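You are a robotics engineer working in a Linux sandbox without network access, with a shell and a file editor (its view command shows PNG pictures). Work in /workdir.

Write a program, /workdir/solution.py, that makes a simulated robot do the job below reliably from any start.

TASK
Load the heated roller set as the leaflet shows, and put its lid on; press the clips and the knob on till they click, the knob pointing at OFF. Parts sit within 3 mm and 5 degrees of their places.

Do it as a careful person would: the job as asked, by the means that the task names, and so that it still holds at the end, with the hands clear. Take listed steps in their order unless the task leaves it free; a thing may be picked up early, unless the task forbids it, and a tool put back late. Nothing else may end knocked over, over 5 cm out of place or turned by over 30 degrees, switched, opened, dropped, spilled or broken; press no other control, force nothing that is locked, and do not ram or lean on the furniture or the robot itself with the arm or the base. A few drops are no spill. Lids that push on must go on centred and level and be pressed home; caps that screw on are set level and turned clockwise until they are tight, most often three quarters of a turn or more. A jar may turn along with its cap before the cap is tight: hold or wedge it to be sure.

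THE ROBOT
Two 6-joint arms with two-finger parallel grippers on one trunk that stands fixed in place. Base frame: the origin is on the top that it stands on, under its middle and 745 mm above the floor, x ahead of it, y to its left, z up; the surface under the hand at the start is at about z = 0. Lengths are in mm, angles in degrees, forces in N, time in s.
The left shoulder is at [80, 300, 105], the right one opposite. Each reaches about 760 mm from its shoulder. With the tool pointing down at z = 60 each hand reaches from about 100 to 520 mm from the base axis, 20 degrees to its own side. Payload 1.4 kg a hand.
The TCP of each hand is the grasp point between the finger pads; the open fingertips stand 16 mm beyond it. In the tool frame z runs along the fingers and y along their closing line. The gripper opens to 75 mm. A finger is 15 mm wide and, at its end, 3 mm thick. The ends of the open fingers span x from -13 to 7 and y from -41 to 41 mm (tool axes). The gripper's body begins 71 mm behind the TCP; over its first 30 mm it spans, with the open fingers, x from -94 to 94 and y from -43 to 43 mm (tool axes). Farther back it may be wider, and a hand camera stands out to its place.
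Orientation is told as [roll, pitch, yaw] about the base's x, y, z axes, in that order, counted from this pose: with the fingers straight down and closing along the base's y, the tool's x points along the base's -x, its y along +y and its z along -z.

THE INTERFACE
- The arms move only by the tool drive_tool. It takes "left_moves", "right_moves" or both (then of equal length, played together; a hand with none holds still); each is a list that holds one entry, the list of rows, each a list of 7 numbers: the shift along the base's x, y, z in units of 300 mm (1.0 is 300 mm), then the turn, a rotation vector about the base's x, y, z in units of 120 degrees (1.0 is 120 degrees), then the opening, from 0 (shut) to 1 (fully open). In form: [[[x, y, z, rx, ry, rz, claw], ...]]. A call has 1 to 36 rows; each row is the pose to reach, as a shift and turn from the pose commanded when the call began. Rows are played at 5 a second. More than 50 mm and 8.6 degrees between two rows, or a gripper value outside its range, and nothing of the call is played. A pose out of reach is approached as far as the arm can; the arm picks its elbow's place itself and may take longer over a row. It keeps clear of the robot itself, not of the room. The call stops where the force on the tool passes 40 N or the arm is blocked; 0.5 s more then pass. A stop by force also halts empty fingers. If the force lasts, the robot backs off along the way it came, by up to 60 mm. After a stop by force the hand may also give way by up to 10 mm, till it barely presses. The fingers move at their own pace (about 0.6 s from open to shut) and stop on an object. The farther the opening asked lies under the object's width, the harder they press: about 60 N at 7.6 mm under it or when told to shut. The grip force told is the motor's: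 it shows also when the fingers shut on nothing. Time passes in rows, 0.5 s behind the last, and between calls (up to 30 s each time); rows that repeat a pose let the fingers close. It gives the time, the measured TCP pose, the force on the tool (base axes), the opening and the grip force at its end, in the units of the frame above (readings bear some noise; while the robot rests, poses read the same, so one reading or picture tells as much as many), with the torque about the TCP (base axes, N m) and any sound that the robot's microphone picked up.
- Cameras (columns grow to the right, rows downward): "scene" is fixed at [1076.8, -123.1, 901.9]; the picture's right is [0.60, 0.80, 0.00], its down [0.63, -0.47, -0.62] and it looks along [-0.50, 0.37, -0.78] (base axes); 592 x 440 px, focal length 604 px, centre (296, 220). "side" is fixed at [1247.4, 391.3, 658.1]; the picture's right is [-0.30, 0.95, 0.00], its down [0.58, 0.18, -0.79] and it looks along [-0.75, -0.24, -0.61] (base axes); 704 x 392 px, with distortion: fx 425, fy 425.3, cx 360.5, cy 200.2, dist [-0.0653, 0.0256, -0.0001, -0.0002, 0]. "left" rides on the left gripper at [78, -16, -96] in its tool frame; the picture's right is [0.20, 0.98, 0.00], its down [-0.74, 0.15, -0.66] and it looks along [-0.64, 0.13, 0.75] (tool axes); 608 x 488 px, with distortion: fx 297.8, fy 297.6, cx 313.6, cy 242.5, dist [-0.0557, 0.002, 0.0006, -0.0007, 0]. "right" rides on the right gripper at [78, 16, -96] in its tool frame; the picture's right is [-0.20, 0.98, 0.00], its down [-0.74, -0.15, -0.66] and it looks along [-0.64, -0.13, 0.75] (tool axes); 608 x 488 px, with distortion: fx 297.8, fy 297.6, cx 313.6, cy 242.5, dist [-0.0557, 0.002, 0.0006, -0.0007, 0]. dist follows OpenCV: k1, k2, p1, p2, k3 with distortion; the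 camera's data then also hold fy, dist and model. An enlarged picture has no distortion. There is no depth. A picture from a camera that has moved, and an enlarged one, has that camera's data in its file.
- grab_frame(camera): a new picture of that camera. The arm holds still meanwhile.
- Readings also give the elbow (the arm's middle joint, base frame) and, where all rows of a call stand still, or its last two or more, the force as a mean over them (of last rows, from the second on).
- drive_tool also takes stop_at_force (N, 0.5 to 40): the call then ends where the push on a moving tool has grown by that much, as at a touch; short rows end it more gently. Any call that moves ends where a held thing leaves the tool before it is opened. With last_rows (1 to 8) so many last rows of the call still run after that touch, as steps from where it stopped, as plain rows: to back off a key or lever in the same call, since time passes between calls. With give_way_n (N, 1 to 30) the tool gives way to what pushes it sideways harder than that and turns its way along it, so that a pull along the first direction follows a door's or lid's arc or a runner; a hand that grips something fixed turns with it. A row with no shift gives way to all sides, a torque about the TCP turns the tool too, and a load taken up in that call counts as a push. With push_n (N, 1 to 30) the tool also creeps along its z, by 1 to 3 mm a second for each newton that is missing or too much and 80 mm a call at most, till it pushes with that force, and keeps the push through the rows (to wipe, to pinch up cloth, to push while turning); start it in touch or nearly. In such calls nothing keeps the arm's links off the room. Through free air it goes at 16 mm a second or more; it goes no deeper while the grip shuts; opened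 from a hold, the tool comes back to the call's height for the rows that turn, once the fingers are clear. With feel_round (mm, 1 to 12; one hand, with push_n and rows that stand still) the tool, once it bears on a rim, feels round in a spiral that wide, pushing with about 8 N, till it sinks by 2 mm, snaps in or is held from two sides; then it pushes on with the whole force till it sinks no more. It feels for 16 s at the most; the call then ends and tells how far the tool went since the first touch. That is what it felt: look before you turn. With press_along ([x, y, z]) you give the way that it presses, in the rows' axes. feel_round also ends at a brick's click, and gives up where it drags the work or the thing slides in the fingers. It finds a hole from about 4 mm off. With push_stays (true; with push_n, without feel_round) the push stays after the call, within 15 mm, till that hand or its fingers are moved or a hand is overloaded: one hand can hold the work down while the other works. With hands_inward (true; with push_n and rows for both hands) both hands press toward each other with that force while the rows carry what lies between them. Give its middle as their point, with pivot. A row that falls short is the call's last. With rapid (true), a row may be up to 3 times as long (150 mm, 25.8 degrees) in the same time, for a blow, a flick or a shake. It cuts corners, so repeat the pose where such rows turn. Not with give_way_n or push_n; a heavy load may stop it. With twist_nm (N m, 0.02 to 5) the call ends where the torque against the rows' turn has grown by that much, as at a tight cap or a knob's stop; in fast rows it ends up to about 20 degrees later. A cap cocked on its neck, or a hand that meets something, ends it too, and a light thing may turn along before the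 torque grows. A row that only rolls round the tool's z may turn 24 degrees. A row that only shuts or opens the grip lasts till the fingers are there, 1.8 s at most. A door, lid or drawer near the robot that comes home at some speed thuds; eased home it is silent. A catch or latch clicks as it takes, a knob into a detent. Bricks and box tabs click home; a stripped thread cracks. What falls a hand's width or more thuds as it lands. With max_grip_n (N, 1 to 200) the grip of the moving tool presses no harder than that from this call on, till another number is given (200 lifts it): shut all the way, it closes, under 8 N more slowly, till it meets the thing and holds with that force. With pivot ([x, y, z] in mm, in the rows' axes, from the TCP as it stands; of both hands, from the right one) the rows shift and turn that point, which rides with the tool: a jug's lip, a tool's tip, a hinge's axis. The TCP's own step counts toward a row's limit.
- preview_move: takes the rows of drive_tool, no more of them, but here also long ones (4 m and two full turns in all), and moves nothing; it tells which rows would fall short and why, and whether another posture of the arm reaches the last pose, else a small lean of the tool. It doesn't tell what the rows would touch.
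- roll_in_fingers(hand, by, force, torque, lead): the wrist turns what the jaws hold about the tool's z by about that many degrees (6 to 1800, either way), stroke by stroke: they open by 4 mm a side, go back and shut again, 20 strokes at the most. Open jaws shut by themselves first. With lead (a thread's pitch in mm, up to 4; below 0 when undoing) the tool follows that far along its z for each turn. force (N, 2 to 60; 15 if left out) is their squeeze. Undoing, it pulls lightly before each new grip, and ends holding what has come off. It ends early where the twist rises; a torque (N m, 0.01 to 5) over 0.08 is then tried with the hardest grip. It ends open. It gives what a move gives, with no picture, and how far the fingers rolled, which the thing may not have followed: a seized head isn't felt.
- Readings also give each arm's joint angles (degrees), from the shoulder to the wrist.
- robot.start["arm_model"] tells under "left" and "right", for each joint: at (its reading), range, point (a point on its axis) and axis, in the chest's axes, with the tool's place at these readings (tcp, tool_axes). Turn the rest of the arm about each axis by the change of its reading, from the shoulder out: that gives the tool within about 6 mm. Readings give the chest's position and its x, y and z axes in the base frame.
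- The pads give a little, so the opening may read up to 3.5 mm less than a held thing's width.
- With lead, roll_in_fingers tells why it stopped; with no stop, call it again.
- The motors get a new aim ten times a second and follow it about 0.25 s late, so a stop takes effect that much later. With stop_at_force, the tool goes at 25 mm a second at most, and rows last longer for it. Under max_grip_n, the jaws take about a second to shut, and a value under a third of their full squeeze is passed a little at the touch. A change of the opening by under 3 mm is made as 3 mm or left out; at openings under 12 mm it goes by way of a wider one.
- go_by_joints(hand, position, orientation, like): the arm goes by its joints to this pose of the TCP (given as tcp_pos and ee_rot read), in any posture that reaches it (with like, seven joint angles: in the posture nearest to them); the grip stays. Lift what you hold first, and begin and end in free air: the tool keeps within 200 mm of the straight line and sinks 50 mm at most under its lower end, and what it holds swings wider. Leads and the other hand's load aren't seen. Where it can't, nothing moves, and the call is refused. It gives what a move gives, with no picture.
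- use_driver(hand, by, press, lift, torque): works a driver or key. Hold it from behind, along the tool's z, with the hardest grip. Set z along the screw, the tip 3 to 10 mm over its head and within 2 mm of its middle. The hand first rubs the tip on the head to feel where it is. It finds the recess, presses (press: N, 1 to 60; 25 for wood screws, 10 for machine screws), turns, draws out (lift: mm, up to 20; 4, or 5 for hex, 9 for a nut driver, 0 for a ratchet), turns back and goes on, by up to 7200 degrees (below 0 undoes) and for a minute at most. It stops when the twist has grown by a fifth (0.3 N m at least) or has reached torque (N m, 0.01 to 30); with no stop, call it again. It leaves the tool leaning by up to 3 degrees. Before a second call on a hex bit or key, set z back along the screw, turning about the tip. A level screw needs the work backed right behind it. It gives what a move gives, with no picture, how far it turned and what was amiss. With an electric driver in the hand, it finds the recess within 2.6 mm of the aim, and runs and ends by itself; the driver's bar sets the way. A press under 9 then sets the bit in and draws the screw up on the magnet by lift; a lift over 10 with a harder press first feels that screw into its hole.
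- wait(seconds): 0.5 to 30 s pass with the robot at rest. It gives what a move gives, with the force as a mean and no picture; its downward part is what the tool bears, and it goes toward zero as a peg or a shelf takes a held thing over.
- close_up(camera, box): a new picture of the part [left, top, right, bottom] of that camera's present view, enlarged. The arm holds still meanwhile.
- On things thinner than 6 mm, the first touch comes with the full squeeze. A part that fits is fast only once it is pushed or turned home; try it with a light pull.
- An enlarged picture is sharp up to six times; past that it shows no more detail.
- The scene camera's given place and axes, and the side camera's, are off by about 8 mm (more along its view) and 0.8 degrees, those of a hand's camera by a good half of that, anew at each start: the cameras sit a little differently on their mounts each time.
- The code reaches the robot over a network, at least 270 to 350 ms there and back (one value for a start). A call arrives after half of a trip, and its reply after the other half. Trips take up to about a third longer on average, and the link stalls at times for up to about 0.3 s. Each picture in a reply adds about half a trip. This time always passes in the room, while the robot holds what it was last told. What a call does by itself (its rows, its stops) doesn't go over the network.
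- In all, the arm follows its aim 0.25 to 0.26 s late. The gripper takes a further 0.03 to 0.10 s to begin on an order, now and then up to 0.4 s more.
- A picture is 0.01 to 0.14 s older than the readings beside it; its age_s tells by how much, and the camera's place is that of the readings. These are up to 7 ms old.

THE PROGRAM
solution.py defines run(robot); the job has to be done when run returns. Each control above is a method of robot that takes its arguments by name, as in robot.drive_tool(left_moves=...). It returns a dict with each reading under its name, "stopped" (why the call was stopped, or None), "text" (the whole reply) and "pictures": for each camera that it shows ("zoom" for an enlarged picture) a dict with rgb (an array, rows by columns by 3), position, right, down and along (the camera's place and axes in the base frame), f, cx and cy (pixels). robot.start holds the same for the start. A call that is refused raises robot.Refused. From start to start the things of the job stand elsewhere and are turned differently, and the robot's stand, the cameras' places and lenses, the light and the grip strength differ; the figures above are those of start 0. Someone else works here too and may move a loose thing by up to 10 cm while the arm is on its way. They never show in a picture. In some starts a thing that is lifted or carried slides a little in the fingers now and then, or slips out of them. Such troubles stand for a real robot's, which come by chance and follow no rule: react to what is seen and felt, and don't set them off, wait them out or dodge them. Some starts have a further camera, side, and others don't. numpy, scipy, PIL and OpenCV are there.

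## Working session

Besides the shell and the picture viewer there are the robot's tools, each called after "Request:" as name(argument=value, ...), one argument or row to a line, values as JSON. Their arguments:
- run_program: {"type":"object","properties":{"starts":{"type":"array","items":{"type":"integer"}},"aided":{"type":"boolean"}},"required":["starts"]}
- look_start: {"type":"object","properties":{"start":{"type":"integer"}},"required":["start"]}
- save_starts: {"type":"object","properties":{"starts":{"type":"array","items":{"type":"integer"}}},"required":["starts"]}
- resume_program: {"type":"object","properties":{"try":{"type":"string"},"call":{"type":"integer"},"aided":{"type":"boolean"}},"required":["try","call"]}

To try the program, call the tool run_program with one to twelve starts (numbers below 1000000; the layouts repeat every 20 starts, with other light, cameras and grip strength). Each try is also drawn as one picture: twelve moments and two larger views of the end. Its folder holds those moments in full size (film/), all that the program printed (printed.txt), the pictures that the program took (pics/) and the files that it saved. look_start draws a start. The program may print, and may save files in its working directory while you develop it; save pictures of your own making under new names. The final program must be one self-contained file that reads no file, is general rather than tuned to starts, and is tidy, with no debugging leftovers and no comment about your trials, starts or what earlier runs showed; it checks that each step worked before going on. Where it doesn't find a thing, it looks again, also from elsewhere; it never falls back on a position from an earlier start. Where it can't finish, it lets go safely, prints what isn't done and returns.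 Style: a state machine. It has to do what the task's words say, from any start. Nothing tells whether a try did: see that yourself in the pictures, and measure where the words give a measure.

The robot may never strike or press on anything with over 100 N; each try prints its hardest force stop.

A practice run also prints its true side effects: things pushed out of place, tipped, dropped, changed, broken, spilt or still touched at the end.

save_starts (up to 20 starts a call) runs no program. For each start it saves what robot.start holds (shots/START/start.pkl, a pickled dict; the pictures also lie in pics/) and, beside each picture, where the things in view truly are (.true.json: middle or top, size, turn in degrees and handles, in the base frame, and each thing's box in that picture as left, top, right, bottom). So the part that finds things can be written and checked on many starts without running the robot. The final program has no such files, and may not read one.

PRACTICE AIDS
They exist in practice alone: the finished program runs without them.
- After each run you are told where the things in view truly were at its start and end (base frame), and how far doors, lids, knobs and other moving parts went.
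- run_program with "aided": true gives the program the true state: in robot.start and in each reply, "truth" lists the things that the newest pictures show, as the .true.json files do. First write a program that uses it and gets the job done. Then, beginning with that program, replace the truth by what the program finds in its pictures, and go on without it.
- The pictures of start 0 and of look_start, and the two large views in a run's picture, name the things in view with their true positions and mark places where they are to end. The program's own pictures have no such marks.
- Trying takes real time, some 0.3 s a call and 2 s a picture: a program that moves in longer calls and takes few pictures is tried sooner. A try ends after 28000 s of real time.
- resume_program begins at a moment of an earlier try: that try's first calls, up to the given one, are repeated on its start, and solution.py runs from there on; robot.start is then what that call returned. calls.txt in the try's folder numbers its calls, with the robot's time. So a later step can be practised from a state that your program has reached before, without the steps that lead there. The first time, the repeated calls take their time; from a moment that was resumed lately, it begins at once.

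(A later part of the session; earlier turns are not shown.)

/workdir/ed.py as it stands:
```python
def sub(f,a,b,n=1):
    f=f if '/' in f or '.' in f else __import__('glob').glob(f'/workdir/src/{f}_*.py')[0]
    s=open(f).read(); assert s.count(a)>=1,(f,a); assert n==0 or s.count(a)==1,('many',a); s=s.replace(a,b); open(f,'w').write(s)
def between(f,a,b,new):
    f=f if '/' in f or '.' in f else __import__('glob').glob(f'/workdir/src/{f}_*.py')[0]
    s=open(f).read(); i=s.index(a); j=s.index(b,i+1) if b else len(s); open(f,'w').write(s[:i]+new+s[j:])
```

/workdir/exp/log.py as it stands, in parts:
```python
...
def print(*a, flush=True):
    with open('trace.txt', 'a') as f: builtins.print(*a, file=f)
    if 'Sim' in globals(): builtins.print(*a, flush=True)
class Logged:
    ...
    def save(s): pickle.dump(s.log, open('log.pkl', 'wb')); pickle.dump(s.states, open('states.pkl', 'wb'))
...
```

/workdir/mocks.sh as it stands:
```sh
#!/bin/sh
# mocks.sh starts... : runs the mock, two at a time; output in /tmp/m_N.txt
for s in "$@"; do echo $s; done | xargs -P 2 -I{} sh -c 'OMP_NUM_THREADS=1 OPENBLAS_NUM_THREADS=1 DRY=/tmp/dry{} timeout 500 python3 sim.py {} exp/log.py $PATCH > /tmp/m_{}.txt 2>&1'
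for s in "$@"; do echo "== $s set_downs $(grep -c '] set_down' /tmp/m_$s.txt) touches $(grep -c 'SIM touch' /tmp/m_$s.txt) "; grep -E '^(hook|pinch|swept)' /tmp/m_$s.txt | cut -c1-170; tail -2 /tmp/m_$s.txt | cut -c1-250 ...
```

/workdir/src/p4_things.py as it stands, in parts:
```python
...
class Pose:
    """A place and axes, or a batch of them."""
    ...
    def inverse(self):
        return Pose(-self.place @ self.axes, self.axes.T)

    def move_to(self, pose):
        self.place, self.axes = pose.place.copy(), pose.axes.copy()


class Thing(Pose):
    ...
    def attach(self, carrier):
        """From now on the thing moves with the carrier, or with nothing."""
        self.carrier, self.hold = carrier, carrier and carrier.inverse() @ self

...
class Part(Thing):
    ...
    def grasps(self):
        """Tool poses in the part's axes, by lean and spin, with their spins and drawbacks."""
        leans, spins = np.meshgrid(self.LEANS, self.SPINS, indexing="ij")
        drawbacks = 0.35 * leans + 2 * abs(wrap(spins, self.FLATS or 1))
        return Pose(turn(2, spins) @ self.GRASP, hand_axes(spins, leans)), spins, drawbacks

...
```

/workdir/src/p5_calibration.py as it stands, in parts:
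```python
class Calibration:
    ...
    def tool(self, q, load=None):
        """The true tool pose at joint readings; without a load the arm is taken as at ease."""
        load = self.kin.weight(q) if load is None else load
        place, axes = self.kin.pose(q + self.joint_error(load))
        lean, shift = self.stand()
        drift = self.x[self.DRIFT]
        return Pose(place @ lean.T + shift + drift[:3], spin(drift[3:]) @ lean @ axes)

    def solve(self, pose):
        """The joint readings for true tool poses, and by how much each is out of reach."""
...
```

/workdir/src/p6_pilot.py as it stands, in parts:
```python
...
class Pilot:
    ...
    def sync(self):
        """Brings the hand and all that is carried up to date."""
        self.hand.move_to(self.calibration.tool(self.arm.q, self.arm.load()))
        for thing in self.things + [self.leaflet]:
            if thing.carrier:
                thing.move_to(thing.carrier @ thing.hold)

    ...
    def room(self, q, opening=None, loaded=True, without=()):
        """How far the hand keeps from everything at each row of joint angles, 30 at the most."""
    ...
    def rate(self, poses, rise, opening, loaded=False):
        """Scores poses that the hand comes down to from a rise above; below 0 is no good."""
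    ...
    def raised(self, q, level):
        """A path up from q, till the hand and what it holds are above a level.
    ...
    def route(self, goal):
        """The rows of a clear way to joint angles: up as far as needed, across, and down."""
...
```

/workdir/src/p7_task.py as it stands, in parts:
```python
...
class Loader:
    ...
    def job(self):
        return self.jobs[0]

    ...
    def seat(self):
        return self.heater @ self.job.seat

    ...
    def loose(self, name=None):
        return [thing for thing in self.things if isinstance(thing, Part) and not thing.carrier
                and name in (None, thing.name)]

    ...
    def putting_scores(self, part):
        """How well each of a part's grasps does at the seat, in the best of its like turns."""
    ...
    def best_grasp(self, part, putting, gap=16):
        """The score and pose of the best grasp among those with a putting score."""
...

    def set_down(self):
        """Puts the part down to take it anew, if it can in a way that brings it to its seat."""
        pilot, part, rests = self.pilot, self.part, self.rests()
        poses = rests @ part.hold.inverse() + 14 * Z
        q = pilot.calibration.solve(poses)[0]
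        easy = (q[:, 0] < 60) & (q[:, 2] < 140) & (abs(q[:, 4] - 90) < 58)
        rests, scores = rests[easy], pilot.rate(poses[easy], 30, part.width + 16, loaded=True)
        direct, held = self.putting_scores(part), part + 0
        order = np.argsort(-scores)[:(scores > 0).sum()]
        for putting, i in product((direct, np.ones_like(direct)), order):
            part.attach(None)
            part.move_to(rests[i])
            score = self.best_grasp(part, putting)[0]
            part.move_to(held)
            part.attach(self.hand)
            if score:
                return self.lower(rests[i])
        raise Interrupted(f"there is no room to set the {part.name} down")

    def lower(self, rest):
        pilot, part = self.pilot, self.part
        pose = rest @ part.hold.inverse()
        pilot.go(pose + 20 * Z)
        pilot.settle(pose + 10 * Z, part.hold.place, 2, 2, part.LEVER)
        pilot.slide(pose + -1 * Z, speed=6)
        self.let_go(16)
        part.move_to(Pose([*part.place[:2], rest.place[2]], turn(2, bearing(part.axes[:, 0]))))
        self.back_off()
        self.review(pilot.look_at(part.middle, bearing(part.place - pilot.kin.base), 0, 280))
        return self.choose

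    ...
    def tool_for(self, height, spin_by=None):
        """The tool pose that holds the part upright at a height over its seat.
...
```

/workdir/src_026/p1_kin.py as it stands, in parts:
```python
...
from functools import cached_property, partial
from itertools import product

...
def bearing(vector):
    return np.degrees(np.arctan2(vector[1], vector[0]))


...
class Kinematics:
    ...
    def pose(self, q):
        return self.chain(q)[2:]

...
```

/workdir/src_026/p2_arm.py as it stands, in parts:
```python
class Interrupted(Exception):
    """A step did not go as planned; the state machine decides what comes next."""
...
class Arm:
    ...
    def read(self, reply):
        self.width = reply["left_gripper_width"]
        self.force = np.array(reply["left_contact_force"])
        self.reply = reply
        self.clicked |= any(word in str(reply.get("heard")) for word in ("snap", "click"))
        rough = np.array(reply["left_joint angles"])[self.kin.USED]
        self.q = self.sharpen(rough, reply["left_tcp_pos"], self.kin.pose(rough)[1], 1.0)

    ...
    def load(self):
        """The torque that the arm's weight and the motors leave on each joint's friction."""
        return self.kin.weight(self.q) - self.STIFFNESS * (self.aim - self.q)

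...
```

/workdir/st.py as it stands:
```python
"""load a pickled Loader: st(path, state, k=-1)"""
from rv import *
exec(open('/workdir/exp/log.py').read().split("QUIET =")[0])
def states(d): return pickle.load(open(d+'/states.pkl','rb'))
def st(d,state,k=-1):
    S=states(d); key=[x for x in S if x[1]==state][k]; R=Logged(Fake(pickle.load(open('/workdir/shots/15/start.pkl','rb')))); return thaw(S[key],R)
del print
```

```bash
cd /workdir && python3 - <<'E'
from ed import *
between('p7','    def set_down(self):','    def lower(self, rest):','''    def retaking(self, rest, putting):
        """The score of the best grasp that the held part would allow on a rest."""
        part, held = self.part, self.part + 0
        part.attach(None)
        part.move_to(rest)
        score = self.best_grasp(part, putting)[0]
        part.move_to(held)
        part.attach(self.hand)
        return score

    def set_down(self):
        """Puts the part down to take it anew, if it can in a way that brings it to its seat."""
        pilot, part, rests = self.pilot, self.part, self.rests()
        poses = rests @ part.hold.inverse() + 20 * Z
        q = pilot.calibration.solve(poses)[0]
        easy = (q[:, 0] < 58) & (q[:, 2] < 146) & (abs(q[:, 4] - 90) < 58)
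        scores = np.zeros(len(q))
        scores[easy] = pilot.rate(poses[easy] + -6 * Z, 30, part.width + 16, loaded=True)
        direct, order = self.putting_scores(part), np.argsort(-scores)[:(scores > 0).sum()]
        for putting in (direct, np.ones_like(direct)):
            retakes = ((self.retaking(rests[i], putting), i) for i in order)
            choices = list(islice(((score + scores[i], i) for score, i in retakes if score), 15))
            for _, i in sorted(choices, reverse=True):
                if pilot.route(q[i]):
                    return self.lower(rests[i])
        raise Interrupted(f"there is no room to set the {part.name} down")

''')
sub('p1','from itertools import product','from itertools import islice, product')
E
time ./mocks.sh 11 0 | grep -v -E '^(pinch|hook|swept)';  grep -A60 '] stretch' /tmp/m_0.txt | grep SIM | cut -c1-200 | head -60; grep 'SIM touch' /tmp/m_{11,0}.txt | head -20; python3 - <<'E'
exec(open('/workdir/st.py').read())
np.set_printoptions(precision=0,suppress=True,linewidth=220)
S=states('runs/026_start50'); print([k for k in S if k[0]>380][:20])
L=st('runs/026_start50','choose',[k for k in S if k[1]=='choose'].index((398,'choose'))); p=L.pilot; p.sync(); L.job.strokes=0
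print(L.heater.place,[(t.name,t.place) for t in L.loose()],L.job.seat.place)
part=L.loose('clip')[0]; put=L.putting_scores(part); print(put)
for part in L.loose('clip'):
    g,_,_=part.grasps(); print(part.place,bearing(part.axes[:,0])); print(p.rate(part@g,38,part.width+16))
E
```

```text
== 11 set_downs 4 touches 2 
t 877.0500000000003 troubles ['things are not where they were', 'there is no clear way', 'there is no clear way', 'there is no clear way', 'there is no clear way', 'there is no clear way', 'there is no clear way', 'there is no clear way', 'there is n
sim time 877 pics 142 calls 478 cpu 89
== 0 set_downs 4 touches 0 
t 858.7000000000006 troubles ['there is no clear way', 'there is no clear way', 'there is no clear way', 'there is no clear way', 'there is no clear way', 'there is no clear way', 'there is no clear way', 'there is no clear way', 'there is no clear w
sim time 859 pics 134 calls 463 cpu 88
   SIM grasp lid [246.7 127.5   9. ] side 0.2 lean 77 heading -9
   SIM released lid off [-0.6 -5.9 60.3] tilt 0.2 yaw 89.9 t 758
   SIM grasp lid [ 37.4  -5.9 113.2] side 0.1 lean 56 heading -19
   SIM released lid off [-181.5    7.6  -45.2] tilt 0.2 yaw 58.5 t 789
   SIM grasp lid [-299.5  -64.4    9. ] side 0.2 lean 49 heading -130
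/tmp/m_11.txt:   SIM touch roller on lid top -0.8
/tmp/m_11.txt:   SIM touch clip [433.9 132.1  51.2] -1.1 call 367
[(382, 'release'), (384, 'press'), (395, 'release'), (397, 'verify'), (398, 'choose'), (398, 'recover'), (400, 'search'), (402, 'choose'), (402, 'recover'), (404, 'search'), (410, 'choose'), (410, 'recover'), (412, 'search'), (418, 'choose'), (418, 'recover'), (420, 'search'), (422, 'choose'), (422, 'recover'), (424, 'search'), (430, 'choose')]
[552. 116.   0.] [('knob', array([428., 261.,   9.])), ('lid', array([827., 155.,   8.])), ('clip', array([480., 234.,  10.]))] [-118.   30.   51.]
[[42. 43. 43. 38. 36. 42. 43. 43. 38. 36.]
 [43. 44. 43. 38. 36. 43. 44. 43. 38. 36.]
 [44. 45. 42. 38. 36. 44. 45. 42. 38. 36.]
 [45. 45. 42. 38. 36. 45. 45. 42. 38. 36.]
 [43. 46. 42. 38. 37. 43. 46. 42. 38. 37.]
 [42. 45. 42. 38. 37. 42. 45. 42. 38. 37.]
 [41. 44. 41. 38. 38. 41. 44. 41. 38. 38.]
 [41. 44. 41. 39. 39. 41. 44. 41. 39. 39.]
 [43. 45. 41. 39. 39. 43. 45. 41. 39. 39.]
 [42. 45. 41. 39. 40. 42. 45. 41. 39. 40.]
 [43. 45. 41. 40. 41. 43. 45. 41. 40. 41.]
 [43. 45. 41. 40. 42. 43. 45. 41. 40. 42.]]
[480. 234.  10.] -3.9073167222668324
[[ -23.  -23.  -21.  -31.  -32. -100. -100. -100. -100. -100.]
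 [ -23.  -23.  -21.  -31.  -35. -100. -100. -100. -100. -100.]
 [ -23.  -23.  -21.  -31.  -36. -100. -100. -100. -100. -100.]
 [ -23.  -23.  -21.  -31.  -36. -100. -100. -100. -100. -100.]
 [ -23.  -23.  -21.  -31.  -36. -100. -100. -100. -100. -100.]
 [ -23.  -22.  -21.  -31.  -36. -100. -100. -100. -100. -100.]
 [ -22.  -22.  -22.  -31.  -36. -100. -100. -100. -100. -100.]
 [ -20.  -20.  -22.  -30.  -35. -100. -100. -100. -100. -100.]
 [ -19.  -18.  -27.  -30.  -35. -100. -100. -100. -100. -100.]
 [ -19.  -18.  -30.  -32.  -35. -100. -100. -100. -100. -100.]
 [ -19.  -18.  -30.  -37.  -37. -100. -100. -100. -100. -100.]
 [ -19.  -18.  -30.  -42.  -42. -100. -100. -100. -100. -100.]]
real	1m32.175s
user	2m56.418s
sys	0m1.248s
```

```bash
cd /workdir && python3 - <<'E'
import pickle,numpy as np,glob
for d in sorted(glob.glob('runs/02[568]_start*')):
    try: L=pickle.load(open(d+'/log.pkl','rb'))
    except Exception: continue
    last={}; ev=[]
    for k,r in enumerate(L):
        if 'truth' not in r: continue
        for t in r['truth']:
            key=t.get('id',None) or t['name']; 
            if 'clip' in t['name'] or 'knob' in t['name']:
                c=np.array(t['centre']); 
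                if c[2]<30: last.setdefault(tuple(np.round(c[:2]/4).astype(int)*4),[k,r.get('time'),t['name'][-4:],c[:2].tolist()])
    v=sorted(last.values(),key=lambda a:a[0]); print(d[5:],[(a[0],a[2],a[3]) for a in v[5:]][:5] if len(v)>5 else '')
E
grep -n -E '^\[' runs/026_start50/trace.txt | sed -n 1,12p;  grep -E 'gone|not where|clip \[48' runs/026_start50/trace.txt | head
```

```text
025_start28 
025_start29 
025_start30 
025_start31 
025_start32 
025_start33 
025_start34 
025_start35 
025_start36 
025_start37 
025_start38 
025_start39 
026_start40 
026_start41 
026_start42 
026_start43 
026_start44 
026_start45 
026_start46 
026_start47 
026_start48 
026_start49 
026_start50 
026_start51 
028_start31 
028_start33 
028_start34 
028_start36 
028_start44 
028_start47 
028_start50 
028_start51 
1:[0 0s] find_heater
2:[4 7s] calibrate
10:[18 33s] search
16:[28 77s] choose
17:[28 77s] approach
19:[30 82s] choose
20:[30 82s] approach
23:[34 89s] grasp
24:[39 99s] carry
28:[41 107s] align
32:[45 114s] insert
34:[47 119s] release
```

```bash
cd /workdir && cat > k15.py <<'E'
from st import *
np.set_printoptions(precision=0,suppress=True,linewidth=220)
L=st(sys.argv[1],'align',int(sys.argv[2])); p=L.pilot; part=L.part; p.sync()
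goal=p.calibration.solve(L.tool_for(part.HOVER))[0]; print('from',p.arm.q,'to',goal)
ends = p.kin.pose(np.array([p.arm.q, goal]))[1]; halfway = Rotation.from_matrix(ends).mean().as_matrix()
home,sh=p.calibration.solve(Pose(p.kin.base+[270,-90,250],halfway)); print('home',home,sh)
for level in (135,175):
    up,down=p.raised(p.arm.q,level),p.raised(goal,level)[::-1]
    print(level,'up',p.room(up),'down',p.room(down),up[-1],down[0])
    for across in (np.linspace(up[-1],down[0],16),np.r_[np.linspace(up[-1],home,8),np.linspace(home,down[0],8)]):
      T=p.calibration.tool(across)@part.hold
      print('  across',p.room(across),'\n  tilt',np.degrees(np.arccos(T.axes[:,2,2])),'\n  xyz',T.place[::3].ravel())
E
python3 k15.py /tmp/dry0 -1
```

```text
from [  34.   16.   64.   83.   42. -100.] to [ 20.  37.  42.  51. 100.   7.]
home [ -0. -22. 105.  59.  46. -60.] 0.0
135 up [-58. -58. -59. -60. -61. -62. -63. -64.] down [30. 30. 30. 30. 30. 30. 30. 28.] [  34.   16.   62.   83.   42. -100.] [ 20.  39.  38.  54. 100.   7.]
  across [ -64.  -71. -103.  -88.  -61.  -39.  -37.  -37.  -30.  -21.  -12.   -7.    0.   13.   21.   30.] 
  tilt [25. 22. 20. 18. 18. 17. 17. 17. 16. 15. 14. 12. 10.  7.  4.  0.] 
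  xyz [364. -25. 173. 418.  23. 151. 461.  65. 140. 498.  95. 135. 539. 111. 132. 590. 122. 135.]
  across [-64. -64. -38.  30.  30.  30.  30.  30.  30.  30.  30.  30.  30.  30.  30.  30.] 
  tilt [25. 24. 22. 21. 19. 18. 16. 15. 15. 10.  8.  6.  6.  5.  3.  0.] 
  xyz [364. -25. 173. 382.  90. 178. 365. 184. 167. 385. 215. 166. 488. 194. 168. 590. 122. 135.]
175 up [ -58.  -67.  -74.  -82.  -89.  -97. -101.  -76.] down [30. 30. 30. 30. 30. 30. 30. 28.] [  34.   24.   41.   83.   42. -101.] [ 20.  33.  42.  51. 100.   7.]
  across [ -76. -100. -139. -125.  -87.  -69.  -67.  -59.  -48.  -34.  -17.    3.   28.   30.   30.   30.] 
  tilt [39. 35. 32. 29. 26. 24. 22. 20. 18. 16. 14. 11.  9.  6.  4.  5.] 
  xyz [418. -62. 248. 465.  -6. 215. 497.  45. 194. 522.  83. 181. 549. 107. 173. 586. 123. 172.]
  across [-76. -89. -66.  11.  30.  30.  30.  30.  30.  30.  30.  30.  30.  30.  30.  30.] 
  tilt [39. 35. 32. 29. 25. 22. 18. 15. 15. 11.  9.  7.  6.  4.  3.  5.] 
  xyz [418. -62. 248. 422.  76. 229. 376. 183. 181. 384. 215. 168. 483. 195. 182. 586. 123. 172.]
```

```bash
cd /workdir && python3 - <<'E'
import pickle,numpy as np
np.set_printoptions(precision=0,suppress=True,linewidth=220)
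L=pickle.load(open('runs/026_start50/log.pkl','rb')); prev=None
print([(k,[t['centre'] for t in r['truth'] if 'clip' in t['name']]) for k,r in enumerate(L) if 'truth' in r][:3], [k for k,r in enumerate(L) if 'truth' in r][-5:])
for k,r in enumerate(L):
    if 'things' in r:
        c=[tuple(np.round(t[2][:2]/6).astype(int)*6) for t in r['things'] if t[0]=='Clip']
        if c!=prev and (prev is None or len(c)!=len(prev) or np.abs(np.array(c)-np.array(prev)).max()>6): print(k,np.array(c).tolist())
        prev=c
E
grep -i clip runs/026_start50/printed.txt | tail -3 | cut -c1-300; ls runs/026_start50 runs/026_start50/film
```

```text
[(0, [[671.0, 271.0, 27.0], [611.0, 271.0, 27.0]]), (1, [[671.0, 271.0, 27.0], [611.0, 271.0, 27.0]]), (2, [[671.0, 271.0, 27.0], [611.0, 271.0, 27.0]])] [473, 474, 475, 476, 477]
6 []
22 [[612, 258], [672, 258], [552, 264]]
28 [[612, 264], [672, 264], [552, 264], [480, 234]]
302 [[612, 264], [666, 264], [426, 42], [480, 234]]
305 [[612, 264], [666, 264], [438, 42], [480, 234]]
338 [[402, 78], [672, 264], [432, 42], [480, 234]]
341 [[432, 84], [672, 264], [432, 42], [480, 234]]
373 [[432, 78], [384, 108], [432, 42], [480, 234]]
376 [[432, 78], [432, 114], [432, 42], [480, 234]]
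402 [[432, 78], [432, 114], [432, 42]]
t 1024.9 troubles ['the clip is out of reach', 'the clip is out of reach', 'the clip is out of reach', 'the clip is out of reach', 'the clip is out of reach', 'the clip is out of reach', 'the clip is out of reach', 'the clip is out of reach', 'the clip is out of reach', 'the clip is out of reach', '
runs/026_start50:
calls.txt
film
film.png
log.pkl
pics
printed.txt
solution.py
states.pkl
trace.txt

runs/026_start50/film:
00_0s.png
01_50s.png
02_82s.png
03_129s.png
04_185s.png
05_260s.png
06_326s.png
07_453s.png
08_626s.png
09_816s.png
10_908s.png
11_1025s.png
```

```bash
cd /workdir && python3 - <<'E'
import pickle,numpy as np
L=pickle.load(open('runs/026_start50/log.pkl','rb')); seen={}
for k,r in enumerate(L):
    for t in r.get('truth',[]):
        if 'clip' in t['name'] and t['centre'][2]<40: seen.setdefault((round(t['centre'][0]/3),round(t['centre'][1]/3)),[k,r.get('time'),t['centre'],t['yaw'],t['tilt']])
print(*seen.values(),sep='\n')
from PIL import Image
a=[Image.open(f'runs/026_start50/film/{n}.png') for n in ('00_0s','01_50s','02_82s','11_1025s')]
w,h=a[0].size; W=Image.new('RGB',(2*w,2*h))
for k,i in enumerate(a): W.paste(i.resize((w,h)),(w*(k%2),h*(k//2)))
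W.save('v/a.png'); print(w,h)
E
```

```text
[0, 0.0, [671.0, 271.0, 27.0], -174.0, 0]
[0, 0.0, [611.0, 271.0, 27.0], 173.0, 0]
[370, 751.2, [671.0, 272.0, 27.0], -174.0, 0]
640 400
```

View /workdir/v/a.png

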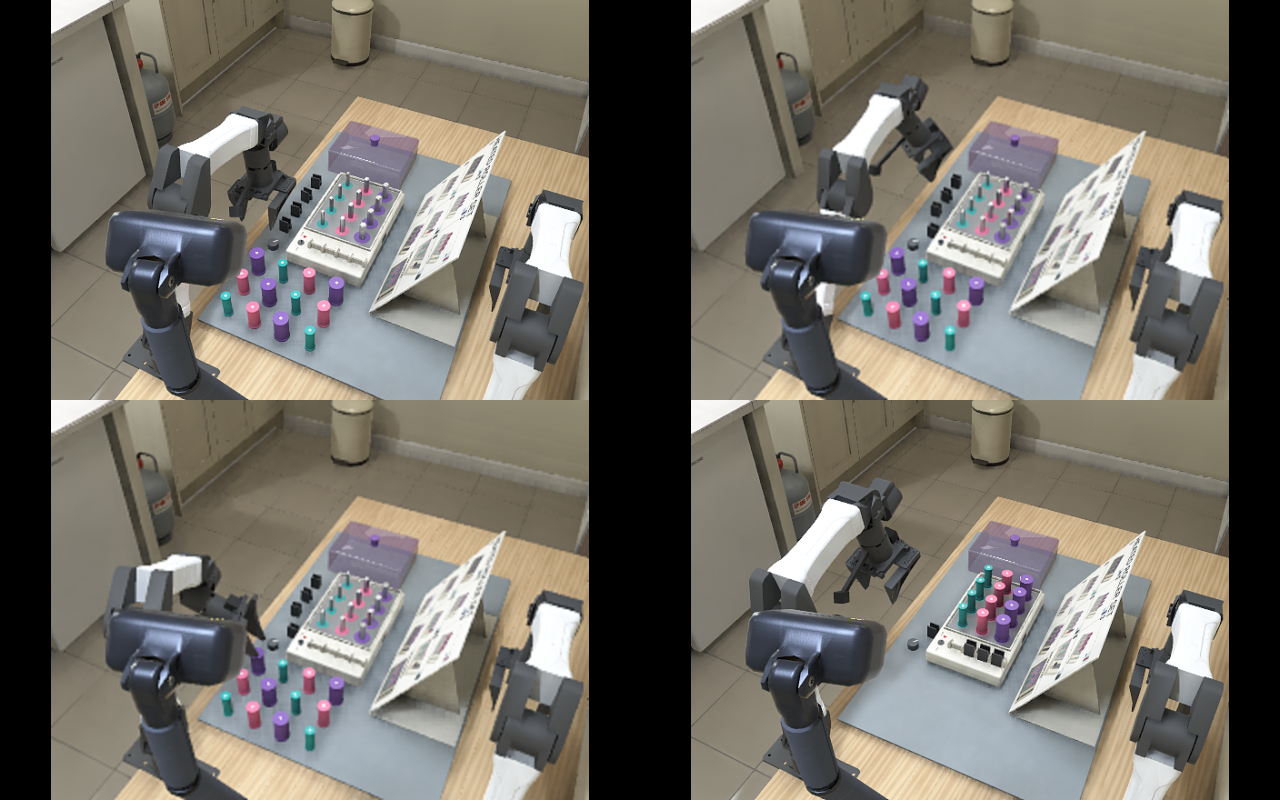

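```bash
cd /workdir && python3 - <<'E'
import pickle,numpy as np,glob
for d in sorted(glob.glob('runs/0[12]*_start*')):
    try: L=pickle.load(open(d+'/log.pkl','rb'))
    except Exception: continue
    if not isinstance(L,list): continue
    n=sum(1 for r in L if isinstance(r,dict) and r.get('call')!='none')
    for k,r in enumerate(L):
        if not isinstance(r,dict): continue
        s=str(r.get('stopped'))
        if ('left the' in s or 'leaves' in s or 'slip' in s or 'held' in s or 'thud' in str(r.get('heard'))): print(d[5:],k,'/',n,r.get('time'),s[:70],r.get('heard'),r['left_tcp_pos'],r['left_gripper_width'])
E
grep -n -B12 -A14 -E 'slipped|STOPPED' runs/026_start42/trace.txt | head -60 | cut -c1-170
```

```text
025_start33 299 / 313 623.3 None thud, thud [546.9, 290.9, 105.8] 61.4
025_start36 77 / 630 171.5 stopped in row 6 (left hand): the held thing left the tool; the comman None [342.5, 184.9, 151.0] 0.0
026_start42 58 / 150 127.6 stopped in row 6 (left hand): the held thing left the tool; the comman None [291.4, 177.8, 133.5] 0.0
35-inserted [ 0.6  0.9 29.1] 16.0
36-[46 105s] release
37-[48 108s] verify
38-  look #49   20.0 0.0 0.0 at [660.7  70.7 164.8] lean 57 heading -21
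39-    fit large roller [660.1  70.5  51. ] 1.00 0.90 moved [-1.2 -0.4 -0.2]
40-seated large roller 1.0 0.9 [-1.2 -0.4 -0.2] [0.3 0.2 0. ]
41-[49 108s] choose
42-[49 108s] approach
43-  look #51   0.0 0.0 0.0 at [272.4 193.5 100.2] lean 48 heading 10
44-  look #53   0.0 0.0 0.0 at [274.2 195.2  62.1] lean 48 heading 10
45-[53 117s] grasp
46-[57 125s] carry
47:STOPPED 58 stopped in row 6 (left hand): the held thing left the tool; the commanded pose is now the measured one
48-carry: the arm was stopped: stopped in row 6 (left hand): the held thing left the tool; the commanded pose is now the measured one
49-[58 128s] recover
50-[60 131s] search
51-  look #64   0.0 0.0 0.0 at [292.9 243.1 142.4] lean 11 heading -35
52-  look #66  seen 52.0 0.88 0.4 at [213.9 251.6 145.5] lean 12 heading -53
53-  look #68 due seen 156.0 0.85 3.0 at [304.2 110.1 141.4] lean 12 heading -35
54-  look #70 due seen 140.0 0.81 7.6 at [213.7 121.3 145.7] lean 12 heading -54
55-  look #72 due seen 280.0 0.95 0.3 at [388.7  46.7 127.7] lean 32 heading -20
56-  look #74 due seen 205.0 0.95 0.8 at [436.6 293.6 135.9] lean 21 heading -35
57-    fit clip [495.9 367.2   9. ] 0.45 1.28 moved [0. 0. 0.]
58-    fit clip [491.4 365.7   9. ] 0.42 1.27 moved [0. 0. 0.]
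59-  look #76 due seen 231.0 0.97 2.6 at [553.4 292.  115.5] lean 42 heading -20
60-    fit lid [809.1 167.2   9. ] 0.29 0.93 moved [0. 0. 0.]
61-  look #78 due seen 182.0 0.98 4.9 at [533.2 137.4 203.5] lean 44 heading 0
```

```bash
cd /workdir && python3 - <<'E'
import pickle,numpy as np
for d,a,b in (('runs/025_start36',72,80),('runs/026_start42',53,62)):
    L=pickle.load(open(d+'/log.pkl','rb'))
    for k in range(a,b):
        r=L[k]; print(k,r['call'],r.get('time'),r.get('left_tcp_pos'),r.get('left_gripper_width'),r.get('heard'))
    seen={}
    for k,r in enumerate(L[:b+30]):
        for t in r.get('truth',[]):
            if t['tilt']>20: seen.setdefault((t['name'],round(t['centre'][0]/5),round(t['centre'][1]/5)),(k,t))
    for v in seen.values(): print(v[0],{a:b for a,b in v[1].items() if a in('name','centre','yaw','tilt','size')})
E
sed -n 61,110p runs/026_start42/trace.txt | cut -c1-150; ls runs/026_start42/pics | head -40 | tr '\n' ' '
```

```text
72 drive_tool 162.4 [284.3, 217.3, 62.7] 49.1 None
73 close_up None None None None
74 drive_tool 165.0 [284.0, 219.3, 58.1] 49.1 None
75 drive_tool 166.3 [284.1, 219.2, 58.2] 31.9 None
76 drive_tool 168.8 [284.8, 219.0, 82.8] 31.9 None
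77 drive_tool 171.5 [342.5, 184.9, 151.0] 0.0 None
78 drive_tool 172.8 [342.6, 185.0, 151.0] 6.0 None
79 drive_tool 174.7 [342.5, 184.5, 151.2] 6.0 None
53 close_up None None None None
54 drive_tool 119.5 [276.7, 192.1, 62.3] 48.8 None
55 drive_tool 121.5 [276.6, 192.5, 59.5] 48.8 None
56 drive_tool 122.7 [276.5, 192.4, 59.6] 32.0 None
57 drive_tool 125.1 [275.5, 193.3, 84.5] 32.0 None
58 drive_tool 127.6 [291.4, 177.8, 133.5] 0.0 None
59 drive_tool 128.8 [291.4, 177.8, 133.4] 5.9 None
60 drive_tool 130.9 [291.7, 178.2, 149.6] 5.9 None
61 drive_tool 132.8 [291.8, 178.1, 149.7] 5.9 None
58 {'name': 'large roller', 'centre': [317.0, 221.0, 26.0], 'size': [33.0, 33.0, 62.0], 'yaw': 126.0, 'tilt': 90}
  look #78 due seen 182.0 0.98 4.9 at [533.2 137.4 203.5] lean 44 heading 0
[78 166s] choose
[78 166s] approach
  look #80   3.0 0.0 0.0 at [339.8  63.8 101.2] lean 48 heading 19
[80 171s] choose
[80 171s] approach
  look #82   5.0 0.0 0.0 at [341.4  62.8 100.8] lean 48 heading 10
    fit knob [419.4 267.2   9. ] 0.44 0.59 moved [0. 0. 0.]
  look #84   0.0 0.0 0.0 at [340.4  63.3  60.3] lean 48 heading 9
[84 177s] grasp
[86 181s] carry
  look #88 due seen 174.0 0.87 0.2 at [551.7  87.5 165.8] lean 46 heading -21
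    fit large roller [550.5  87.1 114.1] 0.42 0.47 moved [0. 0. 0.]
    fit large roller [550.5  87.1 114.1] 0.48 0.62 moved [0. 0. 0.]
carry: the large roller is not between the fingers as it should be
[88 186s] recover
[89 188s] carry
  look #91 due seen 159.0 0.86 0.8 at [557.   88.6 172. ] lean 48 heading -20
    fit large roller [555.1  88.6 119.8] 0.61 0.57 moved [-2.6  0.1 -0.6]
    fit large roller [552.2  89.4 121.3] 0.65 0.57 moved [-5.5  1.   1. ]
[91 190s] align
  look #93 due seen 138.0 0.88 2.0 at [595.6  74.6 146.7] lean 44 heading -20
    fit large roller [590.   76.   94.7] 0.41 0.42 moved [0. 0. 0.]
    fit large roller [590.   76.   94.7] 0.35 0.48 moved [0. 0. 0.]
align: the large roller is not between the fingers as it should be
[93 194s] recover
[94 196s] carry
  look #96 due seen 149.0 0.85 8.0 at [557.9  90.9 176.6] lean 49 heading -20
    fit large roller [555.9  90.6 124.8] 0.58 0.60 moved [-0.7  0.1  0.5]
    fit large roller [551.2  92.1 122.3] 0.62 0.65 moved [-5.4  1.6 -2. ]
[96 199s] align
  look #98 due seen 135.0 0.87 4.3 at [595.9  74.4 146.3] lean 44 heading -20
    fit large roller [589.7  76.1  94.9] 0.41 0.42 moved [0. 0. 0.]
    fit large roller [589.7  76.1  94.9] 0.35 0.48 moved [0. 0. 0.]
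align: the large roller is not between the fingers as it should be
[98 202s] recover
[99 204s] carry
  look #101 due seen 150.0 0.85 1.4 at [558.7  90.2 176.4] lean 49 heading -20
    fit large roller [556.2  90.2 124.6] 0.56 0.62 moved [-0.4  0.2  0. ]
    fit large roller [551.6  91.7 122.4] 0.62 0.65 moved [-5.   1.6 -2.2]
[101 207s] align
  look #103 due seen 140.0 0.9 3.3 at [596.2  73.7 146.7] lean 44 heading -20
    fit large roller [589.7  75.4  95.3] 0.35 0.42 moved [0. 0. 0.]
    fit large roller [589.7  75.4  95.3] 0.36 0.55 moved [0. 0. 0.]
align: the large roller is not between the fingers as it should be
[103 210s] recover
[104 213s] carry
  look #106 due seen 148.0 0.85 0.4 at [559.3  91.  176.7] lean 49 heading -19
    fit large roller [556.3  91.1 125. ] 0.56 0.62 moved [-0.5  0.2  0. ]
    fit large roller [551.8  92.6 122.3] 0.62 0.65 moved [-4.9  1.6 -2.6]
000_left.json 000_left.png 000_right.json 000_right.png 000_scene.json 000_scene.png 000_side.json 000_side.png 005_zoom.json 005_zoom.png 007_zoom.json 007_zoom.png 010_zoom.json 010_zoom.png 012_zoom.json 012_zoom.png 015_zoom.json 015_zoom.png 017_zoom.json 017_zoom.png 020_zoom.json 020_zoom.png 022_zoom.json 022_zoom.png 025_zoom.json 025_zoom.png 028_zoom.json 028_zoom.png 030_zoom.json 030_zoom.png 034_zoom.json 034_zoom.png 036_zoom.json 036_zoom.png 039_zoom.json 039_zoom.png 041_zoom.json 041_zoom.png 044_zoom.json 044_zoom.png 
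```

```bash
cd /workdir && cat rv.py | head -40; python3 rv.py 3 400 026_start42:62,64,68,88,91,93
```

```text
"""rebuild the views of a logged run: rv(run) -> {call: View (with .things, .truth)}"""
from ms import *
def rv(run,only=None):
    Lg=pickle.load(open(f'/workdir/runs/{run}/log.pkl','rb')); st=dict(Lg[0]); f0=f'/workdir/runs/{run}/pics/000_left.png'
    st['pictures']={'left':pic(f0 if os.path.exists(f0) else '/workdir/shots/15/pics/000_left.png')}
    fs=sorted(glob.glob(f'/workdir/runs/{run}/pics/*zoom.png')); calls=[(i,l) for i,l in enumerate(Lg) if l['call']=='close_up']; out={}; kin=Kinematics(st)
    for f,(i,l) in zip(fs,calls):
        if 'x' not in l or (only is not None and i not in only): continue
        v=View(pic(f),l['q'],l['load'],l['width']); H=Heater(); C=Calibration(kin,st,H); C.x=l['x'].copy(); C.cov=l['cov'].astype(float); C.place_view(v); hand=Hand(); hand.move_to(v.tool); v.mask(hand.outlines(v.width))
        v.f=f; v.C=C; v.H=H; v.hand=hand; v.things=[]; v.truth=l.get('truth')
        for n,c,p,a,car in l['things']:
            if n=='Heater': v.things.append(H); continue
            t=Roller(c) if n=='Roller' else globals()[n](); t.move_to(Pose(p,a)); t.car=car; v.things.append(t); t.attach({'Heater':H,'Hand':hand}.get(car))
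        out[i]=v
    return out
def show(v,z=1,gain=1.2,things=None,crop=None):
    im=wire(v,[],z,gain); m=cv2.resize(v.free,None,fx=z,fy=z,interpolation=cv2.INTER_NEAREST); cs,_=cv2.findContours(m.astype(np.uint8),cv2.RETR_LIST,cv2.CHAIN_APPROX_SIMPLE); cv2.drawContours(im,cs,-1,(0,160,0),1)
    for t in things or v.things:
        e=t.seen_edges(v,v.things)
        if len(e): paint(v,e[:,:3],z,(0,255,255),im)
    cv2.putText(im,v.f[-12:-9],(4,14),0,.5,(0,0,255),1)
    return im if crop is None else im[int(crop[1]*z):int(crop[3]*z),int(crop[0]*z):int(crop[2]*z)]
def zoomv(run,k):
    """the zoom picture at call k, placed like the look just before it"""
    Lg=pickle.load(open(f'/workdir/runs/{run}/log.pkl','rb')); j=max(i for i in range(k) if 'x' in Lg[i]); v=rv(run,[j])[j]
    fs=sorted(glob.glob(f'/workdir/runs/{run}/pics/*zoom.png')); calls=[i for i,l in enumerate(Lg) if l['call']=='close_up']
    f=fs[calls.index(k)]; w=View(pic(f),v.q,v.load,v.width); v.C.place_view(w); w.mask(v.hand.outlines(v.width)); w.f=f; w.C=v.C; w.H=v.H; w.hand=v.hand; w.things=v.things; return w
def passes(v,part,z=1,gain=1.3,crop=None):
    im=wire(v,[],z,gain); e=part.world_edges(v); e=e[part.stands_out(e,v,v.things)]
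    if len(e):
        paint(v,e[:,:3],z,(0,0,255),im); s=Sighting(v,part,e,2.5); m,g,w=s.misses(part.middle); ok=abs(m)<.7+.4*norm(g[:,:3]); P=part.world(s.points)
        for sel,c in ((ok,(0,255,0)),(~ok,(0,255,255))): paint(v,P[sel],z,c,im)
    return im if crop is None else im[int(crop[1]*z):int(crop[3]*z),int(crop[0]*z):int(crop[2]*z)]
if __name__=='__main__':
    ims=[]
    for a in sys.argv[3:]:
        run,ks=a.split(':'); ks=[int(k) for k in ks.split(',')]; V=rv(run,ks); ims+=[show(V[k],crop=(0,0,608,int(sys.argv[2]))) for k in ks]
    mont('/workdir/v/a.png',ims,int(sys.argv[1]))Traceback (most recent call last):
  File "/workdir/rv.py", line 37, in <module>
    run,ks=a.split(':'); ks=[int(k) for k in ks.split(',')]; V=rv(run,ks); ims+=[show(V[k],crop=(0,0,608,int(sys.argv[2]))) for k in ks]
                                                                                      ~^^^
KeyError: 62
```

View /workdir/v/a.png

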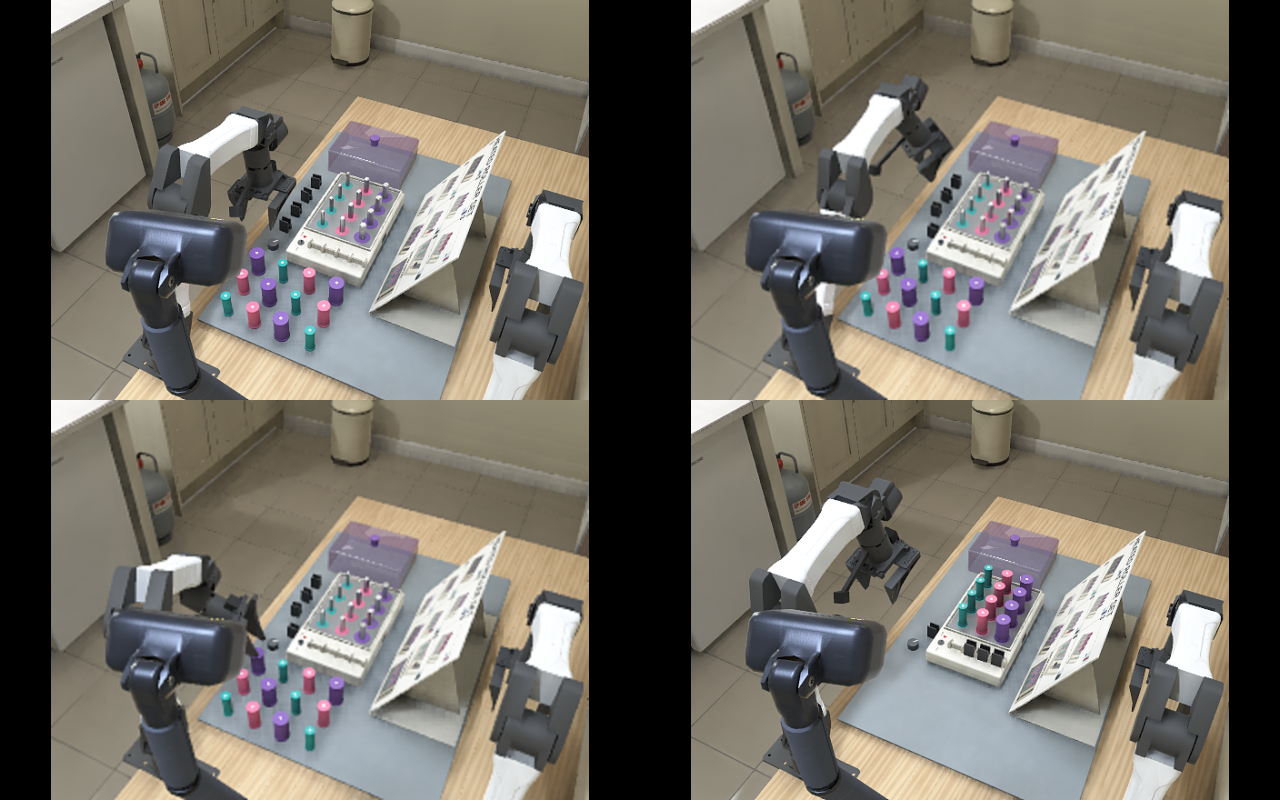

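```bash
cd /workdir && cat src/p3*.py
```

```text
PURPLE, PINK, TEAL, BRIGHT, DARK, TINT, ANY = range(7)
HUES = (268, 338, 176)


def tint(rgb):
    """How much green is missing: what the clear lid does to whatever is seen through it."""
    return 3 * (rgb[..., 0] + rgb[..., 2] - 2 * rgb[..., 1]) / (rgb.sum(-1) + 30)


class View:
    """An undistorted picture of the hand camera, with the arm's state when it was taken."""

    def __init__(self, picture, q, load, width):
        self.rgb = picture["rgb"].astype(np.float32)
        self.focal = picture["f"]
        self.centre = np.array([picture["cx"], picture["cy"]]) - 0.5
        self.size = np.array(self.rgb.shape[1::-1])
        self.q, self.load, self.width = q, load, width
        self.place = self.axes = self.tool = self.free = None

    def pixels(self, points):
        local = (points - self.place) @ self.axes
        return local[..., :2] / np.maximum(local[..., 2:], 1) * self.focal + self.centre

    def rays(self, pixels):
        flat = (pixels - self.centre) / self.focal
        return np.concatenate([flat, np.ones_like(flat[..., :1])], -1) @ self.axes.T

    @staticmethod
    def sample(image, pixels):
        if not pixels.size:
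            return np.zeros(pixels.shape[:-1] + image.shape[2:])
        grid = pixels.astype(np.float32).reshape(len(pixels), -1, 2)
        values = cv2.remap(image, grid[..., 0], grid[..., 1], cv2.INTER_LINEAR)
        return values.reshape(pixels.shape[:-1] + image.shape[2:])

    def shows(self, points):
        """Which points lie in the picture and clear of the gripper."""
        return self.sample(self.free, self.pixels(points)[:, None])[:, 0] > 0.99

    def mask(self, outlines):
        """Marks the picture as free but for its margin and some convex bodies."""
        self.free = np.zeros(self.rgb.shape[:2], np.float32)
        self.free[5:-5, 5:-5] = 1
        for corners in outlines:
            hull = cv2.convexHull(np.int32(self.pixels(corners)))
            cv2.fillConvexPoly(self.free, hull, 0)
            cv2.polylines(self.free, [hull], True, 0, int(3 + self.focal / 60))

    @cached_property
    def colours(self):
        """How much each pixel looks purple, pink and teal, from 0 to 1."""
        rgb = cv2.GaussianBlur(self.rgb, (0, 0), 1.2)
        coarse = rgb[::6, ::6].reshape(-1, 3)
        grey = (coarse.min(1) > 0.72 * coarse.max(1)) & (abs(coarse.mean(1) - 150) < 95)
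        cast = np.median(coarse[grey] / coarse[grey].mean(1)[:, None], 0) if grey.any() else 1
        hue, chroma, value = cv2.split(cv2.cvtColor(np.float32(rgb / cast), cv2.COLOR_RGB2HSV))
        vivid = np.clip((chroma * value / (value + 12) - 0.14) / 0.14, 0, 1)
        return np.dstack([vivid * np.clip((32 - abs(wrap(hue - middle))) / 12, 0, 1)
                          for middle in HUES])

    @cached_property
    def traits(self):
        """One picture for each kind of edge, higher on the edge's inner side."""
        light = 2 * np.log(cv2.GaussianBlur(self.rgb.max(2), (0, 0), 0.8) + 10)
        return [*cv2.split(self.colours), light, -light - 3 * self.colours.max(2),
                2.5 * tint(cv2.GaussianBlur(self.rgb, (0, 0), 1.2))]

    def normals(self, edges):
        """The edges' outward normals in the picture."""
        at = self.pixels(edges[:, :3])
        along, outward = (self.pixels(edges[:, :3] + 0.1 * edges[:, k:k + 3]) - at for k in (3, 6))
        normal = along[:, ::-1] * [-1, 1] / (norm(along)[:, None] + 1e-12)
        return normal * np.where((normal * outward).sum(1) < 0, -1, 1)[:, None]

    def votes(self, edges, shifts, gap):
        """How well the edges show when moved by each shift, judged a gap to either side."""
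        edges = edges[edges[:, 9] != ANY]
        at = self.pixels(edges[:, :3] + shifts[:, None])
        depth = max((edges[:, :3].mean(0) - self.place) @ self.axes[:, 2], 40)
        across = self.normals(edges) * max(1.5, gap * self.focal / depth)
        drop = np.zeros(at.shape[:2])
        for kind in np.unique(edges[:, 9]).astype(int):
            these = edges[:, 9] == kind
            drop[:, these] = (self.sample(self.traits[kind], at[:, these] - across[these])
                              - self.sample(self.traits[kind], at[:, these] + across[these]))
        return (np.clip(drop, -0.5, 1) * self.sample(self.free, at)).mean(1)

    def measure(self, edges, reach):
        """Looks for each edge across its predicted place.

        Gives the edges' normals in the picture, where each was found, and whether it was.
        """
        at, normal = self.pixels(edges[:, :3]), self.normals(edges)
        along = normal[:, ::-1] * [-1, 1]
        far = int(np.ceil(reach))
        steps = np.arange(-far - 3, far + 4)
        line = at[:, None] + steps[:, None] * normal[:, None]
        profile = sum(self.sample(self.rgb, line + k * along[:, None]) for k in (-1, 0, 1)) / 3
        red, green, blue = np.moveaxis(profile, -1, 0)
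        total = red + green + blue + 30
        light = 0.7 * np.log(total)
        traits = np.stack([3 * (blue - green) / total, 2 * (red - green) / total,
                           2.4 * (green - red) / total, light, -light, tint(profile)], -1)
        drops = traits[:, 2:-4] - traits[:, 4:-2]
        drops = np.dstack([drops, norm(drops[..., :4])])
        each = np.arange(len(edges))
        drops = drops[each, :, edges[:, 9].astype(int)]
        share = abs(steps[3:-3]) / (reach + 0.5)
        best = (drops * (1 - 0.5 * share ** 2) * (share < 1)).argmax(1)
        window = profile[each[:, None], best[:, None] + np.arange(7)]
        inner, outer = window[:, :2].mean(1), window[:, 5:].mean(1)
        contrast = (inner - outer)[:, None]
        mix = ((window - outer[:, None]) * contrast).sum(-1) / ((contrast ** 2).sum(-1) + 1e-6)
        offset = best - far + np.clip(np.clip(mix[:, 1:6], -0.2, 1.2).sum(1) - 2.5, -1.5, 1.5)
        return normal, at + offset[:, None] * normal, drops[each, best] > 0.06


class Sighting:
    """Where a view shows some edges of a thing, looked for within a reach of pixels."""

    def __init__(self, view, thing, edges, reach, slack=0.15):
        normals, found, strong = view.measure(edges, reach)
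        self.view, self.thing, self.reach, self.sought = view, thing, reach, len(edges)
        self.points = thing.local(edges[strong, :3])
        self.normals, self.found = normals[strong], found[strong]
        self.slack = np.broadcast_to(slack, len(edges))[strong]

    def misses(self, pivot):
        """How many pixels each edge is off now, and how that changes as the thing shifts,
        and turns about a pivot. Also the edges' robust weights; many count as fewer.
        """
        view, points = self.view, self.thing.world(self.points)
        local = (points - view.place) @ view.axes
        slope = np.c_[self.normals, -(self.normals * local[:, :2]).sum(1) / local[:, 2]]
        gradient = (slope * view.focal / local[:, 2:]) @ view.axes.T
        miss = ((view.pixels(points) - self.found) * self.normals).sum(1)
        noise = np.hypot(max(0.4, self.reach / 5), self.slack * norm(gradient))
        weights = 1 / (noise ** 2 + miss ** 2) / max(1, len(miss) / 80)
        return miss, np.c_[gradient, np.radians(np.cross(points - pivot, gradient))], weights


def edge_rows(points, along, outward, kind):
    """Edge samples, one a row: point, direction, outward normal, kind of contrast."""
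    return np.c_[points, points * 0 + along, points * 0 + outward, np.full(len(points), kind)]


def circle(middle, radius, count, kind):
    outward = turn(2, np.arange(count) * 360 / count)[..., 0]
    return edge_rows(middle + radius * outward, np.cross(Z, outward), outward, kind)


def segment(start, end, outward, count, kind):
    start, end = np.array(start, float), np.array(end, float)
    points = np.linspace(start, end, 2 * count + 1)[1::2]
    return edge_rows(points, (end - start) / norm(end - start), outward, kind)


def rim(middle, radius, count, kind, eye, facing):
    """The part of a cylinder's top (facing 1) or bottom (-1) rim that outlines it."""
    edges = circle(middle, radius, count, kind)
    side_seen = ((eye - edges[:, :3]) * edges[:, 6:9]).sum(1) > 0
    edges[:, 8] = facing
    return edges[side_seen != ((eye[2] - middle[2]) * facing > 0)]


def outline(corners, spacing, kind, eye):
    """The outline of a convex body, given by points on it, as seen from the eye."""
    sight = np.clip(eye, corners.min(0), corners.max(0)) - eye + 1e-6
    local = (corners - eye) @ np.linalg.svd(sight[None])[2].T
    flat = local[:, 1:] / np.maximum(abs(local[:, :1]), 1)
    loop = corners[cv2.convexHull(np.float32(flat), returnPoints=False)[:, 0]]
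    sides = np.roll(loop, -1, axis=0) - loop
    lengths = norm(sides)
    ends = np.cumsum(lengths)
    marks = np.arange(spacing / 2, ends[-1], spacing)
    index = np.searchsorted(ends, marks)
    along = sides[index] / lengths[index, None]
    points = loop[index] + along * (marks - (ends - lengths)[index])[:, None]
    outward = np.cross(points - eye, along)
    outward *= (np.sign(((points - corners.mean(0)) * outward).sum(1)) / norm(outward))[:, None]
    return edge_rows(points, along, outward, kind)


def rounded(core, levels):
    """Points on a body whose level sections are a rectangle, grown by a radius at each height."""
    ways = turn(2, np.arange(7.5, 360, 15))[..., 0]
    return np.vstack([np.sign(ways) * [*core, 0] + radius * ways + z * Z for z, radius in levels])


def prism(profile, half, spacing, kind, eye):
    """Where an anticlockwise profile in x and z, drawn out along y, turns away from the eye."""
    corners = np.insert(np.array(profile, float), 1, 0, axis=1)
    sides = np.roll(corners, -1, axis=0) - corners
    normals = np.cross(Y, sides) / norm(sides)[:, None]
    seen = ((eye - corners) * normals).sum(1) > 0
    edges = []
    for i, (corner, side, normal) in enumerate(zip(corners, sides, normals)):
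        if seen[i] != seen[i - 1]:
            edges.append(segment(corner - half * Y, corner + half * Y, normal + normals[i - 1],
                                 int(2 * half / spacing), kind))
        for end in (-1, 1):
            if norm(side) > spacing and seen[i] != (eye[1] * end > half):
                start = corner + end * half * Y
                edges.append(segment(start, start + side, normal + end * Y,
                                     int(norm(side) / spacing), kind))
    return np.vstack(edges)


def flanks(foot, radius, height, count, kind, eye):
    """The two outlines of an upright cylinder, as seen from the eye."""
    sight = (eye - foot)[:2]
    half = np.degrees(np.arccos(min(1, radius / (norm(sight) + 1e-9))))
    sides = turn(2, bearing(sight) + np.array([half, -half]))[..., 0]
    return np.vstack([segment(foot + radius * side, foot + radius * side + height * Z,
                              side, count, kind) for side in sides])


def box(x, y, z):
    """A solid from its spans: middle, half sizes, and whether it is round."""
    spans = np.array([x, y, z], float)
    return np.r_[spans.mean(1), np.ptp(spans, axis=1) / 2, 0]


def cylinder(x, y, radius, z):
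    return np.array([x, y, np.mean(z), radius, radius, np.ptp(z) / 2, 1])


def distances(points, solids):
    """Signed distance from points to the nearest of some solids."""
    offset = abs(points[..., None, :] - solids[:, :3])
    is_round = solids[:, 6] > 0
    offset[..., is_round, 0] = norm(offset[..., is_round, :2])
    offset[..., is_round, 1] = -1e3
    offset -= solids[:, 3:6]
    return (norm(np.maximum(offset, 0)) + np.minimum(offset.max(-1), 0)).min(-1)


def shaded(points, eye, solids, grow):
    """Which points have one of the solids, grown by some mm, between them and the eye."""
    half = np.maximum(solids[:, 3:6] + grow, 0.05)
    start, way = points[:, None] - solids[:, :3], (eye - points)[:, None] + 1e-9
    faces = np.stack([(-half - start) / way, (half - start) / way])
    a, b = (way[..., :2] ** 2).sum(-1), (start * way)[..., :2].sum(-1)
    root = np.sqrt(np.maximum(b * b - a * ((start[..., :2] ** 2).sum(-1) - half[:, 0] ** 2), 0))
    is_round = solids[:, 6] > 0
    enter = np.maximum(faces.min(0).max(-1), np.where(is_round, (-b - root) / a, 0))
    leave = np.minimum(faces.max(0).min(-1), np.where(is_round, (root - b) / a, 1))
    return (np.minimum(leave, 1) > np.maximum(enter, 0)).any(1)
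```

```bash
cd /workdir && python3 rv.py 3 486 026_start42:64,66,68,88,91,93
```

```text
(no output)
```

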